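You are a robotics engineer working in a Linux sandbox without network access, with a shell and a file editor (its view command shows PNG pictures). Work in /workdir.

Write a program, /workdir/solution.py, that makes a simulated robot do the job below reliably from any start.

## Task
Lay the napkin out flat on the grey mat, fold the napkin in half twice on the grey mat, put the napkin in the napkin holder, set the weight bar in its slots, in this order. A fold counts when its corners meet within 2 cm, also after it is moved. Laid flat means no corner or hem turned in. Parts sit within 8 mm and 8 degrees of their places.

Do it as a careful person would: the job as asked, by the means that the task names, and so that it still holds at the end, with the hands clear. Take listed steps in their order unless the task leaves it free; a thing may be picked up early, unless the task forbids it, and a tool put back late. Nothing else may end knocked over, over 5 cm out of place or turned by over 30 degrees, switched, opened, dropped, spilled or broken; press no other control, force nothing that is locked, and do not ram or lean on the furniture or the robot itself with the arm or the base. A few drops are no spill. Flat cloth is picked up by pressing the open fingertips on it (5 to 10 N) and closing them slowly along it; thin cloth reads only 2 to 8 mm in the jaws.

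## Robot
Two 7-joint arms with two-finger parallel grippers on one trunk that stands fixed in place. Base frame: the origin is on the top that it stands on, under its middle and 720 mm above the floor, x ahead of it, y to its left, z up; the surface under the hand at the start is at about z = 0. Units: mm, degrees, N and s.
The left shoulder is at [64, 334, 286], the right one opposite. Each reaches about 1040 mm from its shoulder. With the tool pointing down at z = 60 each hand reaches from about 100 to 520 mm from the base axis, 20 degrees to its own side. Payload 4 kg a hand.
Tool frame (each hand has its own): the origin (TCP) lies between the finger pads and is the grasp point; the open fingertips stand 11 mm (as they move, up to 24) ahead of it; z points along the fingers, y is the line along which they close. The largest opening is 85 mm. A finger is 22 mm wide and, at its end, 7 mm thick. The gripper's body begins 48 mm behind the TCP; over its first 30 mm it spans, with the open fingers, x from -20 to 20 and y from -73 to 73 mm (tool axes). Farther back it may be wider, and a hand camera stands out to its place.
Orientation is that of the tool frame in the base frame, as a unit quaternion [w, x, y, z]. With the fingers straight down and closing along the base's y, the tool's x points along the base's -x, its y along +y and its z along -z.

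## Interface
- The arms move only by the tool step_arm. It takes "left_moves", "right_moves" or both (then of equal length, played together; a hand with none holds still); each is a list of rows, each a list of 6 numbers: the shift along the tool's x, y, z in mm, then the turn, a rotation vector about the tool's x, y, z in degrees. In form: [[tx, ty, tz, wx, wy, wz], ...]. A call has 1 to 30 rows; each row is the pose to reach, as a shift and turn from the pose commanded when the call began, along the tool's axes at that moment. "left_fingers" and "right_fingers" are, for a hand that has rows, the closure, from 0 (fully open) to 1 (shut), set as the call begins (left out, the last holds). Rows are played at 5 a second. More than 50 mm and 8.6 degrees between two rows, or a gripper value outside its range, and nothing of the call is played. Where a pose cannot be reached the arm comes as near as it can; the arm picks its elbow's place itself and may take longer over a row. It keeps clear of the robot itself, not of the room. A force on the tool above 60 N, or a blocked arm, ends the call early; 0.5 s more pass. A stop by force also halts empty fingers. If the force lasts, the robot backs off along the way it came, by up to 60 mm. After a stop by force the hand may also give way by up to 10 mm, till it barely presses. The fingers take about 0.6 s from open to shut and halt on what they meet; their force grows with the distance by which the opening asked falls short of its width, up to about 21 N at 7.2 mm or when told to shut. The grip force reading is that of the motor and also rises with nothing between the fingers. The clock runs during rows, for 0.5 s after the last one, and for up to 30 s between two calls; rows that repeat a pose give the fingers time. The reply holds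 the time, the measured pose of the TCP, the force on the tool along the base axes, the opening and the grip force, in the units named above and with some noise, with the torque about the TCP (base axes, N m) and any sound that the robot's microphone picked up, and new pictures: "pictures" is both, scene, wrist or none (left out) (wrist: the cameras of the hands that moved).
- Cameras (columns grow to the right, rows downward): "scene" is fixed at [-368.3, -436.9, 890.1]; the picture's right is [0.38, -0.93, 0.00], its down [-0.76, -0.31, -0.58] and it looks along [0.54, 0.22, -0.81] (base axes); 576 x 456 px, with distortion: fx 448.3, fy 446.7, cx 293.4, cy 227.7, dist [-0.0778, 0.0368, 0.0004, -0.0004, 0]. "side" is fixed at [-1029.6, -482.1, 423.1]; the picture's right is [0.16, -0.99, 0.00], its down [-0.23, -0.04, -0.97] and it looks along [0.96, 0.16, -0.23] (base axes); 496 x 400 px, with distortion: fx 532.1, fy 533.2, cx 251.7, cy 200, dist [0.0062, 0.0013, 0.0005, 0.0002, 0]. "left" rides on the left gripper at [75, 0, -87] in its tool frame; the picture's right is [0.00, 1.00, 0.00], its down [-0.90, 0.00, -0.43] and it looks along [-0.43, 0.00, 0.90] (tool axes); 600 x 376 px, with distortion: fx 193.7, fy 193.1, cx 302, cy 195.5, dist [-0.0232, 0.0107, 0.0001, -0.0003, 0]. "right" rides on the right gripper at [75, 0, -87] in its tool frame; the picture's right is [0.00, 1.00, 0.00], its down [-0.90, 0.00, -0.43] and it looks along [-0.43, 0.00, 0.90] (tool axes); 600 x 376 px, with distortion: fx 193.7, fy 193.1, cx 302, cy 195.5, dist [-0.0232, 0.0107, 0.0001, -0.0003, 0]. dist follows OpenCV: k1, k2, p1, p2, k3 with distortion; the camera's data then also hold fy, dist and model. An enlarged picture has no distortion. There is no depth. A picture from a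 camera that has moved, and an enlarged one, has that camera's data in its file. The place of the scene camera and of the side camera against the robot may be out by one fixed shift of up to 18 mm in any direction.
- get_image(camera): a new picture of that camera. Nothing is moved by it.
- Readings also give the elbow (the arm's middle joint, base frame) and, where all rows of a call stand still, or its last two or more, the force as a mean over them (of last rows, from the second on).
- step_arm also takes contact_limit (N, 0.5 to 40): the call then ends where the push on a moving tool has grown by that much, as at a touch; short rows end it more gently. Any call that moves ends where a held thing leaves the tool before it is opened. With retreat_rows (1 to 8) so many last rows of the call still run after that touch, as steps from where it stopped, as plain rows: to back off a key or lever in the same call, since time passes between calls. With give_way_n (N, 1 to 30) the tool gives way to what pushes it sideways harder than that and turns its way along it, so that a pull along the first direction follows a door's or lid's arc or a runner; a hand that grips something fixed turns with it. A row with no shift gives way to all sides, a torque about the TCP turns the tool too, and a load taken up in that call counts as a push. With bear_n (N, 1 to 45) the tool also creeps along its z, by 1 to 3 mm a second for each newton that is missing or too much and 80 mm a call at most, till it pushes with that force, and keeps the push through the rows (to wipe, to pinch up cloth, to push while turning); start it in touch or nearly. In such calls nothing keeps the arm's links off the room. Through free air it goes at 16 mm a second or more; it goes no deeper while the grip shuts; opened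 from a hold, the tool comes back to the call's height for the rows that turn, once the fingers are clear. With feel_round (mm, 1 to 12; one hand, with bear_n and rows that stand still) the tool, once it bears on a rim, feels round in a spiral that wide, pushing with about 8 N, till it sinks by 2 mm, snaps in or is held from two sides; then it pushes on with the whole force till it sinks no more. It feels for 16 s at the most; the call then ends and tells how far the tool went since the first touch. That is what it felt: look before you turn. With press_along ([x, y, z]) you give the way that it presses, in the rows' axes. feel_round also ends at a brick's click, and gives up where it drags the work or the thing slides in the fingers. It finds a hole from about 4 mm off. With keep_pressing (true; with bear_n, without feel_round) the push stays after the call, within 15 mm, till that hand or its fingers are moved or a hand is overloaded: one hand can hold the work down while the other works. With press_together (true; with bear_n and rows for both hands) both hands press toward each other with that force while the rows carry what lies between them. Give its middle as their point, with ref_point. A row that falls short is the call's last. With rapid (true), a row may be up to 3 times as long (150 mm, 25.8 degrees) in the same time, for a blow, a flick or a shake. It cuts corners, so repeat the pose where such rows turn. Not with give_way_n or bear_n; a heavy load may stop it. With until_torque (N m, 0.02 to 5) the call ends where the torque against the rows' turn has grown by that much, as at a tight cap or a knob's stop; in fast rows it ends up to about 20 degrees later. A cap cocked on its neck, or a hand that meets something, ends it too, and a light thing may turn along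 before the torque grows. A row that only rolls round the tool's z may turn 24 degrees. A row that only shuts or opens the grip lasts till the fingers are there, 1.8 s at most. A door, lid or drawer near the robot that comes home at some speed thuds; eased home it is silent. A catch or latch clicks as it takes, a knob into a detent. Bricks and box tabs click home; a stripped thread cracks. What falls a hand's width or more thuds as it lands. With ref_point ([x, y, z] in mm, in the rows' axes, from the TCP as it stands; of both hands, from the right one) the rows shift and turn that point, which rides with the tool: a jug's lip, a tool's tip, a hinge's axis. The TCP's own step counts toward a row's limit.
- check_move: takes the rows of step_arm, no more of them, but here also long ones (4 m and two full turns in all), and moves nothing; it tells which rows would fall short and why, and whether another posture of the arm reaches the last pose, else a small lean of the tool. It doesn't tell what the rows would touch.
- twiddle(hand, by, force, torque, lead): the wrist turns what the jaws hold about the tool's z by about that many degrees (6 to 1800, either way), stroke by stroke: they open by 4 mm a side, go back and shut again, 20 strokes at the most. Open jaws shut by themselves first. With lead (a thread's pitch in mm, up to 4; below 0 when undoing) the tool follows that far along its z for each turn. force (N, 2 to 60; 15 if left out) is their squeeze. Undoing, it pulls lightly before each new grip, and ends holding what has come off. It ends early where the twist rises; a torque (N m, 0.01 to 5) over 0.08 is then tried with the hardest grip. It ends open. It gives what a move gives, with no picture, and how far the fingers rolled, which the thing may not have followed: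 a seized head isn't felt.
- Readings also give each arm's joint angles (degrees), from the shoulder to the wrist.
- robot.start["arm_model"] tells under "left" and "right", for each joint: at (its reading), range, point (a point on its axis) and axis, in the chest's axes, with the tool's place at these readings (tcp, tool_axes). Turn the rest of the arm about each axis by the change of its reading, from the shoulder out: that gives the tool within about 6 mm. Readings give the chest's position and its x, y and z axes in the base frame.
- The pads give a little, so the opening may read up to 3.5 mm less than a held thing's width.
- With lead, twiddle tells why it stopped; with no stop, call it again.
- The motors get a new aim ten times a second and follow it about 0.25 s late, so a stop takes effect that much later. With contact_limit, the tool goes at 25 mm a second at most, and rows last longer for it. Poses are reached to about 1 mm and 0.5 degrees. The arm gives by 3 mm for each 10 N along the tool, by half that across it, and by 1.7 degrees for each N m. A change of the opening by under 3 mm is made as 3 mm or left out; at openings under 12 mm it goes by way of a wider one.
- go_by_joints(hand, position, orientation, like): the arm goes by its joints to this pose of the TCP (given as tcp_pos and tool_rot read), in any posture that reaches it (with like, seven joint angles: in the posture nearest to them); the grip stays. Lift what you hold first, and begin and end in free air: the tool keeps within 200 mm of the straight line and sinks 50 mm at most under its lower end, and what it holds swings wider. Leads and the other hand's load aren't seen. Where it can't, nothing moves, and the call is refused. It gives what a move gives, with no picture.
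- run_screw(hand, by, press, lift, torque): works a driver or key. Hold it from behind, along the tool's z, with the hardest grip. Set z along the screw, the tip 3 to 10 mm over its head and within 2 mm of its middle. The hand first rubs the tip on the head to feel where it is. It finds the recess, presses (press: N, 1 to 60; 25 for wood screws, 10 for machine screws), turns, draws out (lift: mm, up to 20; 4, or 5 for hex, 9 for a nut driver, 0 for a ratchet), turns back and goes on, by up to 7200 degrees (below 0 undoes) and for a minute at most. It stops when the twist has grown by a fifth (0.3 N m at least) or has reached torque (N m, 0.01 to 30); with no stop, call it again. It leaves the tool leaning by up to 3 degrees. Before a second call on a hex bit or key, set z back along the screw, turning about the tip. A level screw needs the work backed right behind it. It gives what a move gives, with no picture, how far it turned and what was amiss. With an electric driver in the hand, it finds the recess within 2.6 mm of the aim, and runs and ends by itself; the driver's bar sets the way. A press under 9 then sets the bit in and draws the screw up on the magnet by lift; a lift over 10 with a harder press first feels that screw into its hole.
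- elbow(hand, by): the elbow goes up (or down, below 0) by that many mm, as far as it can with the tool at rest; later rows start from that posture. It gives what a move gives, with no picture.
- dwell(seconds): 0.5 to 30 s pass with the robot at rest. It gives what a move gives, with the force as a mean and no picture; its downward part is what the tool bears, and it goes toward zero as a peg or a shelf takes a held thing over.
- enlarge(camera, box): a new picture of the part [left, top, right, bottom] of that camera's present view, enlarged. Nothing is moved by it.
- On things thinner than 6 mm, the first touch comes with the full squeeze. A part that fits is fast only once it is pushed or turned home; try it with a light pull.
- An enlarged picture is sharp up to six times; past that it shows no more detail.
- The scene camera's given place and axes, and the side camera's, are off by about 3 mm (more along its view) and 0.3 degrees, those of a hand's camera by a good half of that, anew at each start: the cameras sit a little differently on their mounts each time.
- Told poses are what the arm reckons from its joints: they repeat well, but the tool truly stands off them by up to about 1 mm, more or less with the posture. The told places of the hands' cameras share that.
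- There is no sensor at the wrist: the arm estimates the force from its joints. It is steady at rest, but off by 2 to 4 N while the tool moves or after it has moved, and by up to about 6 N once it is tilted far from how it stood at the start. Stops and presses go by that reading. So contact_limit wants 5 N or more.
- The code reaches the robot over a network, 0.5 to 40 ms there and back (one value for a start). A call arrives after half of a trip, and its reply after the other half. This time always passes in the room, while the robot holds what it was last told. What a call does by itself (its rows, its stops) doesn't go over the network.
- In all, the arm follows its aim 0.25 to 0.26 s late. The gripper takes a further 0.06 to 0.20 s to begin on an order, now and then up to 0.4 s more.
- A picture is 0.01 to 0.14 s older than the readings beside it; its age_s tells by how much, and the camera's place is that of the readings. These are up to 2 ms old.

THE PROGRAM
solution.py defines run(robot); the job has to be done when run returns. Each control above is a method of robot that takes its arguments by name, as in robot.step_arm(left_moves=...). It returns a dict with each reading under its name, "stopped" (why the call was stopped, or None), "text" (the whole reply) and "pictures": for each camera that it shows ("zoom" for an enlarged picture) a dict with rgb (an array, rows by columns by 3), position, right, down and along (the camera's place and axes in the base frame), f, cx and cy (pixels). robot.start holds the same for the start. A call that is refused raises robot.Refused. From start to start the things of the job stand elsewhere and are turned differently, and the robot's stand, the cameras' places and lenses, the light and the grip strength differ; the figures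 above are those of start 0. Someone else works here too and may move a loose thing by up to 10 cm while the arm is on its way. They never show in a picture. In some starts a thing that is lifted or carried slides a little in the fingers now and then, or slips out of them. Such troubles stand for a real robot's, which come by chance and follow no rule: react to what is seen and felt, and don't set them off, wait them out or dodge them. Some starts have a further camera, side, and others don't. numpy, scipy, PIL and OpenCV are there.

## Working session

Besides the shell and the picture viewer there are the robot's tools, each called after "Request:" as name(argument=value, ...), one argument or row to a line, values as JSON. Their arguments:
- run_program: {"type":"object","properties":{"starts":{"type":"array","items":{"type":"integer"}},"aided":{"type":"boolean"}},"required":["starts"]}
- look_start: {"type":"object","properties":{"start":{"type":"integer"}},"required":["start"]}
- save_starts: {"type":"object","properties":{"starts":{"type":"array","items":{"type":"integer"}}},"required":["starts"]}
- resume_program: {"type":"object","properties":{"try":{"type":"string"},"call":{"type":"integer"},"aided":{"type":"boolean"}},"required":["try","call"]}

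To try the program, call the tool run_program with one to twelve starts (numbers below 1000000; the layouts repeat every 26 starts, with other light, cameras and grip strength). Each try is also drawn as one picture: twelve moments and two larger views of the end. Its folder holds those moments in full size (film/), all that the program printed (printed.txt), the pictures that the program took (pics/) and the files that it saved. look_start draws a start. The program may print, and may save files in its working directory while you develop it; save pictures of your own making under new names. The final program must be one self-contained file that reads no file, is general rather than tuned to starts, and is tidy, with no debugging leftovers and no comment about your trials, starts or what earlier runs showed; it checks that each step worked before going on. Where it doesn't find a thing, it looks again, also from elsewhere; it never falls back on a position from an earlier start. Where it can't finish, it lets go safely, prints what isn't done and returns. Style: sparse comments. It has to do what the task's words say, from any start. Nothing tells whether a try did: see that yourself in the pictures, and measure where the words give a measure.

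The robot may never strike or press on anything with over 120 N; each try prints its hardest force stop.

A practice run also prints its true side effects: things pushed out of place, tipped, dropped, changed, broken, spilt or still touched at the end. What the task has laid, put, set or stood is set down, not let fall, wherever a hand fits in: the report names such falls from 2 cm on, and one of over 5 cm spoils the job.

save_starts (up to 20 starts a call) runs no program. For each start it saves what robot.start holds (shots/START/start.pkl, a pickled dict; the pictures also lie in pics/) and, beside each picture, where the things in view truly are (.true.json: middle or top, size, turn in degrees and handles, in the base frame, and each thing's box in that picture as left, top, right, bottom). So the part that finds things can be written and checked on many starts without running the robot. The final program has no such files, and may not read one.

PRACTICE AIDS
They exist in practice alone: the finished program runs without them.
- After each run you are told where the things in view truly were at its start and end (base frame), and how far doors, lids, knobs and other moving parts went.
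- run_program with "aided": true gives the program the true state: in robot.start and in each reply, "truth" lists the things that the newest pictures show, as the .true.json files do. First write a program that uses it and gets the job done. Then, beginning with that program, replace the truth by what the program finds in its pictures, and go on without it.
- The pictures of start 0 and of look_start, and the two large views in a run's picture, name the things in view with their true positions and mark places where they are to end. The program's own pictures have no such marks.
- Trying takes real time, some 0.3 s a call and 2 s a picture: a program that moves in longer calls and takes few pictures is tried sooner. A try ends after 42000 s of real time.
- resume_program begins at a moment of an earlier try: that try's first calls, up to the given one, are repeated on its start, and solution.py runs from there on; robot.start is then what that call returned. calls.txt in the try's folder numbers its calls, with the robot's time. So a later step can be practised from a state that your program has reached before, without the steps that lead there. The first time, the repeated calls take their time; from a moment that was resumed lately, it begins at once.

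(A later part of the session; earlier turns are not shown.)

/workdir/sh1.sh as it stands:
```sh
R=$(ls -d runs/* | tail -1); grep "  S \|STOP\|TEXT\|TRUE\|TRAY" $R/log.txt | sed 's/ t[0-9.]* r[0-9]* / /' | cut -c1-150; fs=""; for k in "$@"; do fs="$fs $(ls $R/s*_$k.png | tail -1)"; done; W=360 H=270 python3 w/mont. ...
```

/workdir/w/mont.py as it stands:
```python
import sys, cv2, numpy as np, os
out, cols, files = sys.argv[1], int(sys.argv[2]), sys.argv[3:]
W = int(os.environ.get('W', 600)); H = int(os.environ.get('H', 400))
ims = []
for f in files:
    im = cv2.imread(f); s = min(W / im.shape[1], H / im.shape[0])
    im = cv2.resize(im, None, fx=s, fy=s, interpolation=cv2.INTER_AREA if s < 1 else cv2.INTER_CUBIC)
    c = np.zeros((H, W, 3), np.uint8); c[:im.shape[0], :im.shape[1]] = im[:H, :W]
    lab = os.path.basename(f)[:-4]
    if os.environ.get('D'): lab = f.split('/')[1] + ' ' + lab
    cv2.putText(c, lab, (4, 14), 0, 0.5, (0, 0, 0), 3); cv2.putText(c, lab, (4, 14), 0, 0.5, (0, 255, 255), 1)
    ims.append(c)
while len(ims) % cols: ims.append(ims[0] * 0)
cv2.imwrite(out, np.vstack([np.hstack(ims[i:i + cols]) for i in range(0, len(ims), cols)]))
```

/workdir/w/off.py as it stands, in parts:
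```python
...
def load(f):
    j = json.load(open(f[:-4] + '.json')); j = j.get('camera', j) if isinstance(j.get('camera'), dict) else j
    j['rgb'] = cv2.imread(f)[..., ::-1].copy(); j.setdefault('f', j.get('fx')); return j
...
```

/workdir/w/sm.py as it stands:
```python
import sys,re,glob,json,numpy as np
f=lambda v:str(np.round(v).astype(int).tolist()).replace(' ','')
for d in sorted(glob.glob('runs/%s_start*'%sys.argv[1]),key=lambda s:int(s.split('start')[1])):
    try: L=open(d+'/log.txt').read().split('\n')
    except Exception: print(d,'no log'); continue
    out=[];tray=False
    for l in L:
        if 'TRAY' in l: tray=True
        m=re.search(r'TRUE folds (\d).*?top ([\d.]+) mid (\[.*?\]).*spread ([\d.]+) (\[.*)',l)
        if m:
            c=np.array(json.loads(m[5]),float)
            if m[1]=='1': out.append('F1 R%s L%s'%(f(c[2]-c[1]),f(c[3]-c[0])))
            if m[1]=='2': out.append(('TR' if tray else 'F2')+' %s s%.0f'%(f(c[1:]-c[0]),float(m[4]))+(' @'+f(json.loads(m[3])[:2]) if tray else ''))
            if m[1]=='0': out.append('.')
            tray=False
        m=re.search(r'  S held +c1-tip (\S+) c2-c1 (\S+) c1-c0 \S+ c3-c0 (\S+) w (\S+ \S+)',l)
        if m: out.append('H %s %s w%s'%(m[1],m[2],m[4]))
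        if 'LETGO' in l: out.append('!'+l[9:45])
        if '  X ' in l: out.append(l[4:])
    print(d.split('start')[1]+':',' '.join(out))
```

```bash
cd /workdir; python3 w/sm.py 158; ls runs/158_start3; D=1 W=330 H=330 python3 w/mont.py w/m0.png 4 $(for s in 1 3 5 8 13 16 20 2; do ls runs/158_start$s/s*_tray.png 2>/dev/null | tail -1; done); python3 - <<'E'
import json,glob
for f in sorted(glob.glob('/workdir/shots/*/pics/*scene.true.json'),key=lambda s:int(s.split('/')[3])):
    t=json.load(open(f)); t=t if isinstance(t,list) else t.get('things',t)
    print(f.split('/')[3],[(x['name'][:6],[round(v) for v in (x.get('centre') or x.get('middle') or x.get('top'))[:2]],x.get('turn',x.get('yaw_deg'))) for x in t][:5])
E
```

```text
1: . . . . . F1 R[4,3,-1] L[6,2,-2] H [19,-20,19] [-1,-1,1] w2.2 2.2 F2 [[9,10,6],[11,16,4],[8,1,1]] s20 TR [[-15,-16,4],[8,-14,5],[5,-7,0]] s23 @[107,-580]
3: . . . . . F1 R[4,2,-1] L[8,1,-2] H [6,-18,16] [-4,-2,2] w2.0 2.0 F2 [[1,-5,5],[0,1,5],[7,-1,0]] s9 TR [[-16,3,6],[-1,4,7],[0,-5,0]] s19 @[89,-584]
5: . . . . . F1 R[8,6,-2] L[6,5,-1] !the fingers are empty F1 R[-2,2,1] L[6,3,-1] H [19,-19,17] [-1,-3,3] w2.1 2.1 F2 [[7,11,2],[2,21,0],[7,1,0]] s21 TR [[11,-9,4],[25,-6,4],[2,-8,1]] s26 @[94,-525]
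7: . . . . . F1 R[7,5,-1] L[1,5,1] H [5,-33,-3] [16,13,21] w1.1 1.7 F2 [[-165,-214,0],[1,0,9],[1,5,1]] s275
8: . . . . . F1 R[-7,5,1] L[-5,2,0] H [22,-19,19] [-38,-4,10] w2.1 2.1 F2 [[-2,6,5],[-27,3,1],[-5,-4,1]] s27 TR [[-10,-8,1],[-1,28,2],[-3,6,1]] s37 @[104,-585]
13: . . . . . F1 R[4,-6,0] L[12,-19,-2] H [18,-13,12] [-3,-9,9] w2.0 2.0 F2 [[2,0,4],[0,20,0],[20,-19,0]] s44 TR [[-5,-5,3],[17,-3,1],[-21,-20,0]] s42 @[93,-586]
15: . . . . . F1 R[7,4,-2] L[9,-4,-4] H [21,-18,17] [-2,-3,4] w2.0 2.0 F2 [[12,0,5],[14,12,1],[11,-3,0]] s18 TR [[-19,-22,3],[10,-17,4],[2,-10,0]] s29 @[106,-583] !the fingers are empty TR [[-19,-22,3],[10,-17,4],[2,-10,0]] s29 @[106,-583]
16: . . . . . !the fingers are empty . F1 R[10,7,-4] L[2,-13,0] H [16,-19,18] [-1,0,1] w1.9 1.9 F2 [[-1,12,6],[-2,21,2],[2,-16,1]] s37 TR [[-15,-4,11],[11,-21,6],[-8,-9,-10]] s32 @[105,-608] !the fingers are empty TR [[-15,-4,11],[11,-21,6],[-8,-9,-10]] s32 @[105,-608] !the fingers are empty
17: . . . . . F1 R[10,4,-3] L[11,3,-2] H [17,-19,17] [-2,-4,5] w2.0 2.0 F2 [[15,10,5],[16,23,2],[12,0,0]] s28 TR [[6,-12,4],[26,-12,2],[2,-11,0]] s29 @[90,-582]
18: . . . . . F1 R[8,5,-1] L[5,4,-1] H [19,-18,17] [-2,-1,2] w2.0 2.0 F2 [[4,5,4],[6,8,3],[6,3,1]] s10 TR [[-12,-8,8],[-5,-8,8],[-2,-7,0]] s16 @[98,-593]
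19: . . . . . F1 R[5,1,0] L[6,3,-1] !the fingers are empty F1 R[-21,7,-2] L[7,2,-1] H [40,-13,-6] [-17,13,4] w2.0 2.8 F2 [[33,-37,11],[14,-51,0],[12,-11,-1]] s53
20: . . . . . F1 R[6,3,-1] L[6,2,-1] H [19,-18,16] [-1,-3,4] w2.1 2.1 F2 [[11,5,6],[11,17,4],[6,1,1]] s21 TR [[-21,-16,11],[-5,-16,9],[-3,-8,0]] s29 @[98,-589]
calls.txt
film
film.png
log.txt
pics
printed.txt
s01_survey.png
s02_survey.png
s03_corner.png
s04_corner.png
s05_survey.png
s06_survey.png
s07_survey.png
s08_corner.png
s09_corner.png
s10_corner.png
s11_corner.png
s12_corner.png
s13_corner.png
s14_survey.png
s15_aroundl.png
s16_oc.png
s17_heldl.png
s18_oc.png
s19_survey.png
s20_tray.png
solution.py
0 [('napkin', [184, -89], None), ('grey m', [182, -180], None), ('napkin', [100, -580], None), ('weight', [299, -519], None)]
1 [('napkin', [239, -159], None), ('grey m', [182, -180], None), ('napkin', [100, -580], None), ('weight', [267, -630], None), ('napkin', [100, -580], None)]
2 [('napkin', [209, -63], None), ('grey m', [182, -180], None), ('napkin', [100, -580], None), ('weight', [273, -563], None), ('napkin', [100, -580], None)]
3 [('napkin', [221, -142], None), ('napkin', [100, -580], None), ('weight', [293, -529], None)]
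4 [('napkin', [215, -120], None), ('grey m', [182, -180], None), ('napkin', [100, -580], None), ('weight', [283, -641], None), ('napkin', [100, -580], None)]
5 [('napkin', [235, -65], None), ('grey m', [182, -130], None), ('napkin', [100, -530], None), ('weight', [296, -474], None), ('napkin', [100, -530], None)]
6 [('napkin', [223, -140], None), ('grey m', [182, -180], None), ('napkin', [100, -580], None), ('weight', [298, -495], None)]
7 [('napkin', [267, -108], None), ('grey m', [182, -180], None), ('napkin', [100, -580], None), ('weight', [271, -450], None)]
8 [('napkin', [208, -118], None), ('grey m', [182, -180], None), ('napkin', [100, -580], None), ('weight', [275, -477], None), ('napkin', [100, -580], None)]
9 [('napkin', [263, -126], None), ('grey m', [182, -180], None), ('napkin', [100, -580], None), ('weight', [274, -534], None), ('napkin', [100, -580], None)]
10 [('napkin', [213, -107], None), ('grey m', [182, -180], None), ('napkin', [100, -580], None), ('weight', [275, -670], None), ('napkin', [100, -580], None)]
11 [('napkin', [199, -152], None), ('grey m', [182, -180], None), ('napkin', [100, -580], None), ('weight', [298, -572], None)]
12 [('napkin', [193, -150], None), ('grey m', [182, -180], None), ('napkin', [100, -580], None), ('weight', [278, -510], None), ('napkin', [100, -580], None)]
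13 [('napkin', [233, -118], None), ('grey m', [182, -180], None), ('napkin', [100, -580], None), ('weight', [298, -532], None), ('napkin', [100, -580], None)]
14 [('napkin', [218, -121], None), ('grey m', [182, -180], None), ('napkin', [100, -580], None), ('weight', [280, -570], None), ('napkin', [100, -580], None)]
15 [('napkin', [253, -35], None), ('grey m', [182, -180], None), ('napkin', [100, -580], None), ('weight', [294, -616], None)]
16 [('napkin', [270, -94], None), ('grey m', [182, -180], None), ('napkin', [100, -580], None), ('weight', [282, -525], None), ('napkin', [100, -580], None)]
17 [('napkin', [255, -62], None), ('grey m', [182, -180], None), ('napkin', [100, -580], None), ('weight', [300, -514], None), ('napkin', [100, -580], None)]
18 [('napkin', [263, -122], None), ('grey m', [182, -180], None), ('napkin', [100, -580], None), ('weight', [272, -606], None)]
19 [('napkin', [184, -84], None), ('grey m', [182, -180], None), ('napkin', [100, -580], None), ('weight', [279, -460], None)]
20 [('napkin', [206, -129], None), ('grey m', [182, -180], None), ('napkin', [100, -580], None), ('weight', [277, -476], None)]
21 [('napkin', [215, -169], None), ('grey m', [182, -180], None), ('napkin', [100, -580], None), ('weight', [275, -540], None), ('napkin', [100, -580], None)]
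22 [('napkin', [252, -140], None), ('grey m', [182, -180], None), ('napkin', [100, -580], None), ('weight', [291, -479], None)]
23 [('napkin', [185, -159], None), ('grey m', [182, -180], None), ('napkin', [100, -580], None), ('weight', [272, -549], None)]
24 [('napkin', [266, -130], None), ('grey m', [182, -180], None), ('napkin', [100, -580], None), ('weight', [294, -608], None), ('napkin', [100, -580], None)]
25 [('napkin', [247, -68], None), ('grey m', [182, -180], None), ('napkin', [100, -580], None), ('weight', [290, -459], None), ('napkin', [100, -580], None)]
```

View /workdir/w/m0.png

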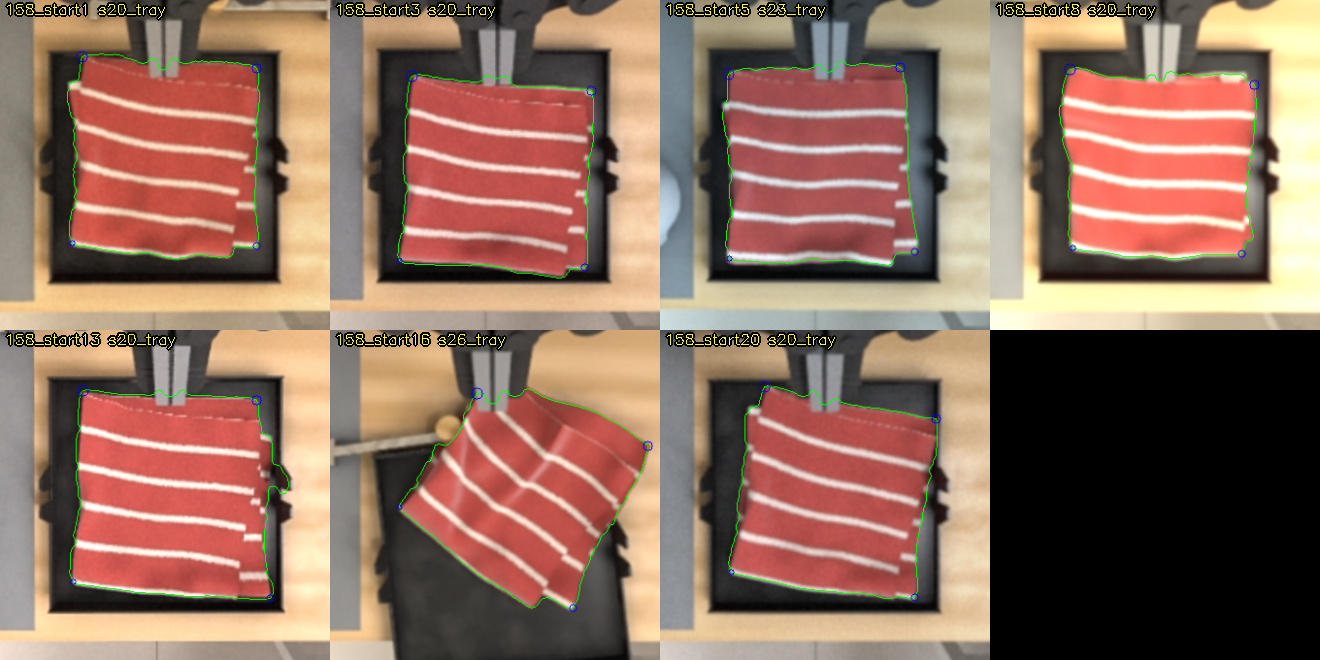

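```bash
cd /workdir; for s in 13 16 8 3; do echo == $s; awk '/ORDER/{n++} n>=1' runs/158_start$s/log.txt | tac | awk '/ORDER/{print; exit} {print}' | tac | awk '/TRUE folds 1/{print; exit} {print}' | grep -v "swing\|SEEN\|STRIPE" | sed 's/ t[0-9.]* r[0-9]* / /; s/F\[[-0-9,]*\] //g' | cut -c1-170; done
```

```text
== 13
   ORDER [0, 1, 2, 3]
   SHEAR -7.4 sides [373, 374, 378, 372]
hover:8          l[412,86,75] w36.8 r[396,-277,74] w36.8 | [[55,98,1],[40,-275,1],[414,-284,1],[427,94,2]] 0.98 5.0
   CORNER [425.  94.] ([424.8, 92.5], -175, -89)
   CORNER [ 409. -284.] ([416.8, -284.5], 86, -180)
press:3          l[413,85,3] w36.8 r[404,-276,2] w36.8 | [[55,98,1],[40,-275,1],[414,-284,1],[427,94,2]] 0.98 5.0
press:2          l[413,85,-1] w37.1 r[405,-276,0] w37.1 | [[55,98,1],[40,-275,1],[414,-285,1],[427,94,2]] 0.98 5.0
pinch:1          l[412,83,1] w2.0 r[405,-275,1] w1.7 | [[73,102,1],[64,-278,1],[406,-277,0],[413,86,1]] 0.95 16.0
plough:3         l[403,85,37] w2.0 r[394,-275,38] w1.7 | [[73,102,1],[64,-278,1],[407,-270,33],[403,88,37]] 0.91 52.0
first_fold:11    l[426,73,372] w2.0 r[425,-287,371] w1.7 | [[453,85,30],[459,-290,26],[438,-282,368],[426,75,372]] 0.11 388.0
first_fold:15    l[160,75,140] w2.0 r[159,-287,140] w1.7 | [[407,83,3],[405,-293,8],[163,-280,124],[160,78,140]] 0.68 154.0
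first_fold:6     l[280,74,109] w2.0 r[281,-287,111] w1.7 | [[407,83,3],[405,-293,8],[289,-280,95],[280,77,109]] 0.52 124.0
   CORNER [398.  81.] ([404.1, 76.9], 176, -92)
   CORNER [ 398. -295.] ([413.2, -293.2], 90, -179)
first_fold:4     l[326,77,62] w2.0 r[336,-286,61] w1.7 | [[407,83,3],[405,-293,8],[342,-279,44],[326,80,61]] 0.51 76.0
   CORNER [404.  77.] ([404.1, 78.2], 178, -92)
   CORNER [ 413. -293.] ([410.8, -293.3], 84, -180)
first_fold:3     l[364,77,39] w2.0 r[384,-284,39] w1.7 | [[407,83,3],[406,-293,8],[389,-278,22],[364,80,39]] 0.47 54.0
first_fold:1     l[363,78,39] w50.5 r[385,-285,39] w49.9 | [[407,83,4],[409,-294,1],[412,-300,1],[418,64,1]] 0.52 17.0
first_fold:1     l[382,75,50] w50.5 r[388,-281,51] w49.9 | [[407,83,4],[409,-294,1],[412,-300,1],[418,64,1]] 0.52 17.0
first_fold:1     l[382,75,50] w0.0 r[388,-281,50] w0.0 | [[407,83,4],[409,-294,1],[412,-300,1],[418,64,1]] 0.52 17.0
press:2          l[383,75,4] w0.0 r[389,-282,3] w0.0 | [[407,82,4],[409,-294,1],[414,-300,1],[419,64,1]] 0.52 17.0
press:2          l[383,74,2] w0.0 r[390,-282,2] w0.0 | [[407,83,0],[409,-294,1],[414,-300,2],[419,64,1]] 0.52 17.0
rise:2           l[382,74,74] w0.0 r[389,-282,73] w0.0 | [[407,83,3],[409,-294,1],[413,-300,1],[419,64,1]] 0.52 17.0
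survey:2         l[383,74,131] w85.3 r[389,-283,130] w85.3 | [[407,83,3],[409,-294,1],[413,-300,1],[419,64,1]] 0.52 17.0
   TRUE folds 1 open 0.52 top 17.0 mid [325.0, -111.0, 2.0] d03 23 d12 7 spread 383.1 [[407,83,3],[409,-294,1],[413,-300,1],[419,64,1]]
== 16
   ORDER [0, 1, 2, 3]
   SHEAR -6.9 sides [377, 369, 363, 363]
hover:8          l[413,83,75] w37.2 r[411,-273,75] w37.5 | [[65,97,1],[52,-280,1],[421,-276,1],[428,87,2]] 0.98 10.0
   CORNER [424.  92.] ([428.5, 92.1], -173, -90)
   CORNER [ 423. -280.] ([420.8, -275.0], 86, -165)
press:3          l[415,85,2] w37.2 r[408,-267,3] w37.5 | [[65,97,1],[52,-280,1],[421,-276,1],[428,87,2]] 0.98 10.0
press:2          l[415,85,0] w37.2 r[408,-267,0] w37.5 | [[65,97,1],[52,-280,1],[422,-276,1],[428,87,2]] 0.98 10.0
press:2          l[416,85,0] w37.2 r[409,-267,0] w38.1 | [[65,97,1],[52,-280,1],[422,-276,1],[428,87,2]] 0.98 10.0
pinch:1          l[416,84,1] w1.9 r[408,-267,1] w1.9 | [[76,97,1],[69,-282,1],[408,-275,1],[416,78,14]] 0.95 15.0
plough:3         l[406,85,38] w1.9 r[398,-267,38] w1.9 | [[76,97,1],[69,-282,1],[398,-275,37],[406,79,50]] 0.93 52.0
first_fold:11    l[430,74,372] w1.9 r[430,-286,372] w1.9 | [[458,76,29],[459,-298,29],[430,-293,372],[430,68,385]] 0.11 386.0
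first_fold:15    l[166,72,139] w1.9 r[165,-289,140] w1.9 | [[409,74,11],[409,-301,13],[165,-297,139],[171,66,150]] 0.66 151.0
first_fold:6     l[286,73,110] w1.9 r[286,-286,111] w1.9 | [[410,74,11],[409,-301,13],[286,-294,110],[286,67,122]] 0.51 124.0
   CORNER [404.  80.] ([416.0, 72.7], 178, -93)
   CORNER [ 404. -294.] ([414.4, -302.2], 88, -176)
first_fold:4     l[338,69,62] w1.9 r[337,-291,61] w1.9 | [[410,74,11],[409,-301,13],[338,-299,60],[339,63,74]] 0.51 76.0
   CORNER [416.  73.] ([414.0, 73.0], 180, -90)
   CORNER [ 414. -302.] ([413.9, -301.4], 90, -175)
first_fold:3     l[373,70,39] w1.9 r[387,-290,40] w1.9 | [[410,74,11],[410,-301,13],[387,-298,39],[374,64,51]] 0.48 53.0
first_fold:1     l[373,71,39] w50.5 r[387,-290,40] w50.5 | [[413,75,1],[414,-302,5],[424,-295,1],[415,66,10]] 0.52 17.0
first_fold:1     l[392,68,51] w50.5 r[391,-288,51] w50.5 | [[413,75,1],[414,-302,5],[424,-295,1],[415,66,10]] 0.52 17.0
first_fold:1     l[391,68,51] w0.0 r[392,-288,51] w0.0 | [[413,75,1],[414,-302,5],[424,-295,1],[415,66,10]] 0.52 17.0
press:2          l[392,66,3] w0.0 r[392,-288,3] w0.0 | [[413,74,1],[414,-302,4],[424,-296,1],[416,63,1]] 0.52 17.0
press:2          l[393,67,2] w0.0 r[392,-288,2] w0.0 | [[413,74,1],[414,-302,4],[424,-296,1],[415,61,1]] 0.52 17.0
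press:2          l[392,67,2] w0.0 r[392,-288,2] w0.0 | [[413,74,1],[414,-302,4],[424,-296,1],[415,61,1]] 0.52 17.0
rise:2           l[393,67,74] w0.0 r[392,-288,74] w0.0 | [[413,75,1],[414,-302,5],[424,-295,1],[415,62,1]] 0.52 17.0
survey:2         l[393,67,129] w84.9 r[391,-287,130] w85.2 | [[413,75,1],[414,-302,5],[424,-295,1],[415,62,1]] 0.52 17.0
   TRUE folds 1 open 0.52 top 17.0 mid [330.0, -116.0, 2.0] d03 13 d12 13 spread 377.0 [[413,75,1],[414,-302,5],[424,-295,1],[415,62,1]]
== 8
   ORDER [0, 1, 2, 3]
   SHEAR -9.5 sides [374, 373, 375, 373]
hover:8          l[411,91,75] w36.9 r[400,-268,75] w36.9 | [[52,97,1],[43,-277,1],[416,-277,1],[425,98,3]] 0.98 4.0
   CORNER [424.  99.] ([424.3, 98.1], -173, -88)
   CORNER [ 412. -276.] ([417.7, -277.8], 89, 180)
press:3          l[413,89,2] w36.9 r[405,-270,2] w36.9 | [[52,97,1],[43,-277,1],[416,-277,1],[425,98,3]] 0.98 4.0
press:2          l[413,90,-1] w37.2 r[406,-270,0] w37.2 | [[52,97,1],[43,-277,1],[416,-277,1],[424,98,2]] 0.98 4.0
pinch:1          l[411,89,1] w2.1 r[404,-270,1] w1.5 | [[68,100,1],[62,-278,1],[404,-276,4],[411,97,0]] 0.95 15.0
plough:3         l[401,90,37] w2.1 r[394,-270,38] w1.5 | [[68,100,1],[62,-278,1],[394,-276,41],[402,98,37]] 0.92 51.0
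first_fold:11    l[427,75,372] w2.1 r[426,-288,372] w1.5 | [[469,94,32],[444,-283,18],[426,-294,375],[427,83,372]] 0.14 386.0
first_fold:15    l[162,75,139] w2.1 r[162,-287,139] w1.5 | [[402,95,8],[408,-283,9],[163,-293,142],[161,83,138]] 0.68 152.0
first_fold:6     l[282,73,111] w2.1 r[281,-288,110] w1.5 | [[402,95,8],[408,-283,9],[281,-294,114],[282,81,111]] 0.56 126.0
   CORNER [400.  82.] ([402.6, 93.7], -177, -88)
   CORNER [ 400. -296.] ([413.7, -285.7], 88, 178)
first_fold:4     l[324,90,61] w2.1 r[336,-273,62] w1.5 | [[403,95,8],[408,-282,9],[336,-279,65],[325,97,60]] 0.53 75.0
   CORNER [403.  94.] ([402.7, 93.0], -178, -90)
   CORNER [ 414. -286.] ([411.6, -284.5], 84, -180)
first_fold:3     l[362,91,39] w2.1 r[386,-274,39] w1.5 | [[405,95,8],[409,-282,9],[386,-280,42],[362,98,39]] 0.49 54.0
first_fold:1     l[362,90,39] w50.4 r[386,-274,39] w50.1 | [[406,96,1],[410,-282,5],[403,-277,6],[401,98,1]] 0.51 16.0
first_fold:1     l[381,86,50] w50.4 r[389,-270,50] w50.1 | [[406,96,1],[410,-282,5],[403,-277,6],[401,98,1]] 0.51 16.0
first_fold:1     l[381,86,50] w0.0 r[389,-270,51] w0.0 | [[406,96,1],[410,-282,5],[403,-277,6],[401,98,1]] 0.51 16.0
press:2          l[380,88,3] w0.0 r[389,-271,2] w0.0 | [[406,96,1],[411,-283,1],[404,-277,2],[402,98,1]] 0.51 16.0
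press:2          l[381,87,2] w0.0 r[389,-271,2] w0.0 | [[406,95,3],[411,-283,0],[404,-277,1],[402,97,3]] 0.51 16.0
rise:2           l[380,87,73] w0.0 r[389,-271,71] w0.0 | [[406,96,1],[411,-282,3],[404,-277,4],[401,98,1]] 0.51 16.0
survey:2         l[381,87,130] w84.9 r[389,-271,130] w84.9 | [[406,96,1],[411,-282,3],[404,-277,4],[401,98,1]] 0.51 16.0
   TRUE folds 1 open 0.51 top 16.0 mid [317.0, -95.0, 2.0] d03 5 d12 9 spread 380.1 [[406,96,1],[411,-282,3],[404,-277,4],[401,98,1]]
== 3
   ORDER [0, 1, 2, 3]
   SHEAR -11.0 sides [372, 369, 376, 373]
hover:8          l[417,94,74] w37.6 r[405,-269,74] w36.8 | [[55,96,1],[48,-276,1],[417,-276,1],[428,100,2]] 0.98 5.0
   CORNER [430. 102.] ([427.6, 98.7], -175, -86)
   CORNER [ 417. -278.] ([417.2, -277.4], 85, -178)
press:3          l[415,90,3] w37.6 r[405,-270,2] w36.8 | [[55,96,1],[48,-276,1],[417,-276,1],[428,100,2]] 0.98 5.0
press:2          l[416,90,-1] w38.0 r[405,-270,0] w36.8 | [[55,96,1],[48,-276,1],[417,-276,1],[428,100,1]] 0.98 5.0
press:2          l[417,90,-1] w38.4 r[407,-269,0] w36.8 | [[55,96,1],[48,-276,1],[418,-275,1],[429,100,1]] 0.98 5.0
pinch:1          l[416,89,1] w2.0 r[405,-269,1] w1.6 | [[72,99,1],[66,-277,1],[405,-273,1],[415,97,1]] 0.96 15.0
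plough:3         l[405,90,36] w2.0 r[395,-269,38] w1.6 | [[72,99,1],[66,-277,1],[395,-273,37],[405,98,35]] 0.93 50.0
first_fold:11    l[429,75,372] w2.0 r[429,-287,373] w1.6 | [[452,80,28],[457,-295,29],[430,-291,372],[429,83,371]] 0.12 385.0
first_fold:15    l[163,71,140] w2.0 r[164,-287,140] w1.6 | [[409,78,8],[404,-297,7],[163,-291,139],[163,79,139]] 0.68 152.0
first_fold:6     l[284,73,110] w2.0 r[284,-287,109] w1.6 | [[409,78,8],[404,-297,7],[285,-291,109],[284,81,109]] 0.52 124.0
   CORNER [402.  81.] ([412.3, 75.7], 179, -94)
   CORNER [ 402. -295.] ([408.0, -300.2], 91, -180)
first_fold:4     l[335,72,61] w2.0 r[330,-290,63] w1.6 | [[409,78,8],[404,-297,7],[330,-294,62],[335,80,61]] 0.51 75.0
   CORNER [412.  76.] ([410.9, 75.9], -180, -93)
   CORNER [ 408. -300.] ([405.2, -300.4], 81, -180)
first_fold:3     l[370,73,39] w2.0 r[379,-289,39] w1.6 | [[409,78,8],[405,-297,7],[379,-292,38],[370,81,39]] 0.47 53.0
first_fold:1     l[370,72,40] w50.4 r[379,-289,39] w50.4 | [[410,79,2],[407,-297,1],[411,-295,1],[417,80,1]] 0.51 16.0
first_fold:1     l[388,70,50] w50.4 r[383,-286,50] w50.4 | [[410,79,2],[407,-297,1],[411,-295,1],[417,80,1]] 0.51 16.0
first_fold:1     l[389,70,50] w0.0 r[383,-286,51] w0.0 | [[410,79,2],[407,-297,1],[411,-295,1],[417,80,1]] 0.51 16.0
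press:2          l[389,70,3] w0.0 r[384,-286,3] w0.0 | [[410,79,1],[407,-297,1],[412,-294,1],[419,80,1]] 0.51 16.0
press:2          l[389,70,2] w0.0 r[384,-286,2] w0.0 | [[410,78,1],[407,-297,0],[413,-294,1],[420,79,2]] 0.51 16.0
rise:2           l[388,70,72] w0.0 r[384,-287,74] w0.0 | [[410,79,3],[407,-297,2],[411,-295,1],[418,80,1]] 0.51 16.0
survey:2         l[389,70,131] w85.2 r[384,-287,130] w85.2 | [[410,79,3],[407,-297,2],[411,-295,1],[418,80,1]] 0.51 16.0
   TRUE folds 1 open 0.51 top 16.0 mid [322.0, -110.0, 2.0] d03 8 d12 5 spread 377.2 [[410,79,3],[407,-297,2],[411,-295,1],[418,80,1]]
```

```bash
cd /workdir; for s in 3 5 18 15; do echo == $s; awk '/TRAY/{n++} n>=1' runs/158_start$s/log.txt | grep "set_bar\|LOCATE" | sed 's/ t[0-9.]* r[0-9]* / /; s/l\[[-0-9,]*\] F\[[-0-9,]*\] w[0-9.]* //; s/|.*STOP/STOP/; s/|.*//' | cut -c1-110 | head -17 | tail -13; done; tail -30 runs/158_start3/printed.txt | cut -c1-400; python3 -c "
import json;print(json.dumps(json.load(open('/workdir/shots/1/pics/000_scene.true.json')))[:2200])"
```

```text
== 3
   LOCATE BAR z10 score 0.25 [ 291.9 -531.7] 97.25
set_bar:4        r[308,-530,80] F[2,-2,1] w49.6 
   LOCATE BAR z10 score 0.35 [ 292.9 -530.7] 97.50
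set_bar:4        r[290,-531,16] F[1,-2,0] w49.6 
set_bar:1        r[290,-531,16] F[2,-2,1] w24.8 
set_bar:2        r[289,-530,36] F[3,0,0] w24.8 
   LOCATE BAR z30 score 0.36 [ 290. -530.] 98.25
set_bar:10       r[97,-584,66] F[1,-2,0] w24.8 
set_bar:6        r[97,-584,45] F[2,-2,1] w25.2 STOP  6 (right hand): the force on the tool changed by as much 
set_bar:1        r[97,-585,45] F[1,-1,0] w50.0 
set_bar:2        r[97,-583,126] F[2,0,2] w50.0 
   LOCATE BAR_END z28 score 0.13 [  97.6 -458.1] 90.50
== 5
   LOCATE BAR z10 score 0.23 [ 303.9 -432.5] 99.50
set_bar:5        r[321,-431,81] F[0,1,-2] w50.4 
   LOCATE BAR z10 score 0.29 [ 304.1 -428.3] 98.75
set_bar:4        r[300,-428,16] F[0,2,-1] w50.4 
set_bar:1        r[300,-428,16] F[0,2,1] w24.9 
set_bar:2        r[300,-428,35] F[-1,3,-1] w24.9 
   LOCATE BAR z30 score 0.33 [ 302.4 -428.4] 99.25
set_bar:12       r[99,-534,65] F[1,3,-1] w24.3 
set_bar:6        r[98,-534,61] F[0,1,0] w24.3 STOP  3 (right hand): the force on the tool changed by as much a
set_bar:1        r[99,-535,61] F[0,0,0] w50.4 
set_bar:2        r[99,-534,126] F[1,1,-1] w50.4 
   LOCATE BAR_END z28 score 0.30 [  95.2 -412.1] 90.25
== 18
   LOCATE BAR z10 score 0.29 [ 271.9 -608.9] 83.50
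set_bar:5        r[289,-610,82] F[-1,2,1] w50.5 
   LOCATE BAR z10 score 0.39 [ 272.1 -607.1] 83.50
set_bar:4        r[268,-607,16] F[0,1,1] w50.5 
set_bar:1        r[268,-607,16] F[0,1,3] w24.9 
set_bar:2        r[269,-606,35] F[-1,0,-1] w24.9 
   LOCATE BAR z30 score 0.35 [ 273.2 -607.2] 83.50
set_bar:10       r[94,-581,65] F[0,2,-1] w24.9 
set_bar:6        r[94,-581,33] F[0,1,1] w24.9 STOP  6 (right hand): the force on the tool changed by as much a
set_bar:1        r[94,-581,33] F[0,0,1] w49.6 
set_bar:3        r[95,-581,127] F[0,1,1] w49.6 
   LOCATE BAR_END z28 score 0.14 [ 100.8 -466.5] 90.25
== 15
set_bar:1        r[292,-620,16] F[0,2,1] w24.9 
set_bar:2        r[294,-621,39] F[2,2,2] w0.0 
   LOCATE BAR z10 score 0.33 [ 297.1 -624.1] 103.25
set_bar:5        r[313,-620,81] F[1,1,1] w50.4 
   LOCATE BAR z10 score 0.38 [ 297.3 -623.1] 103.25
set_bar:4        r[293,-624,15] F[0,3,3] w50.4 
set_bar:1        r[294,-624,16] F[0,2,0] w24.9 
set_bar:2        r[293,-624,35] F[1,0,-1] w24.9 
   LOCATE BAR z30 score 0.42 [ 297.2 -626.8] 103.50
set_bar:11       r[97,-579,66] F[1,2,0] w24.4 
set_bar:6        r[97,-581,38] F[0,2,3] w24.4 STOP  6 (right hand): the force on the tool changed by as much a
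set_bar:1        r[97,-581,38] F[0,2,3] w50.7 
set_bar:3        r[98,-580,126] F[2,2,-1] w50.7 
{"time_s": 0.0, "things": [{"name": "napkin", "centre": [239.0, -159.0, 11.0], "corners": [[129.0, 10.0, 8.0], [87.0, -256.0, 1.0], [248.0, -341.0, 4.0], [371.0, -14.0, 3.0]], "top_z": 45.0, "own_corners": [[129.0, 10.0, 8.0], [87.0, -256.0, 1.0], [210.0, -273.0, 13.0], [341.0, -21.0, 1.0]], "lies_open": 0.53, "box": [179, 194, 298, 295]}, {"name": "grey mat", "top": [182.0, -180.0, 0.0], "size": [520.0, 460.0], "yaw": -90.0}, {"name": "napkin holder", "top": [100.0, -580.0, 4.0], "size": [228.0, 228.0], "yaw": -90.0}, {"name": "weight bar", "centre": [267.0, -630.0, 17.0], "size": [256.0, 28.0, 34.0], "yaw": 90.0, "tilt": 0, "foot_top_z": [0.0, 34.0], "box": [385, 229, 485, 247]}, {"name": "napkin holder", "centre": [100.0, -580.0, 21.0], "size": [236.0, 236.0, 42.0], "yaw": -90.0, "tilt": 0, "foot_top_z": [0.0, 42.0], "box": [370, 248, 485, 346]}]}
```

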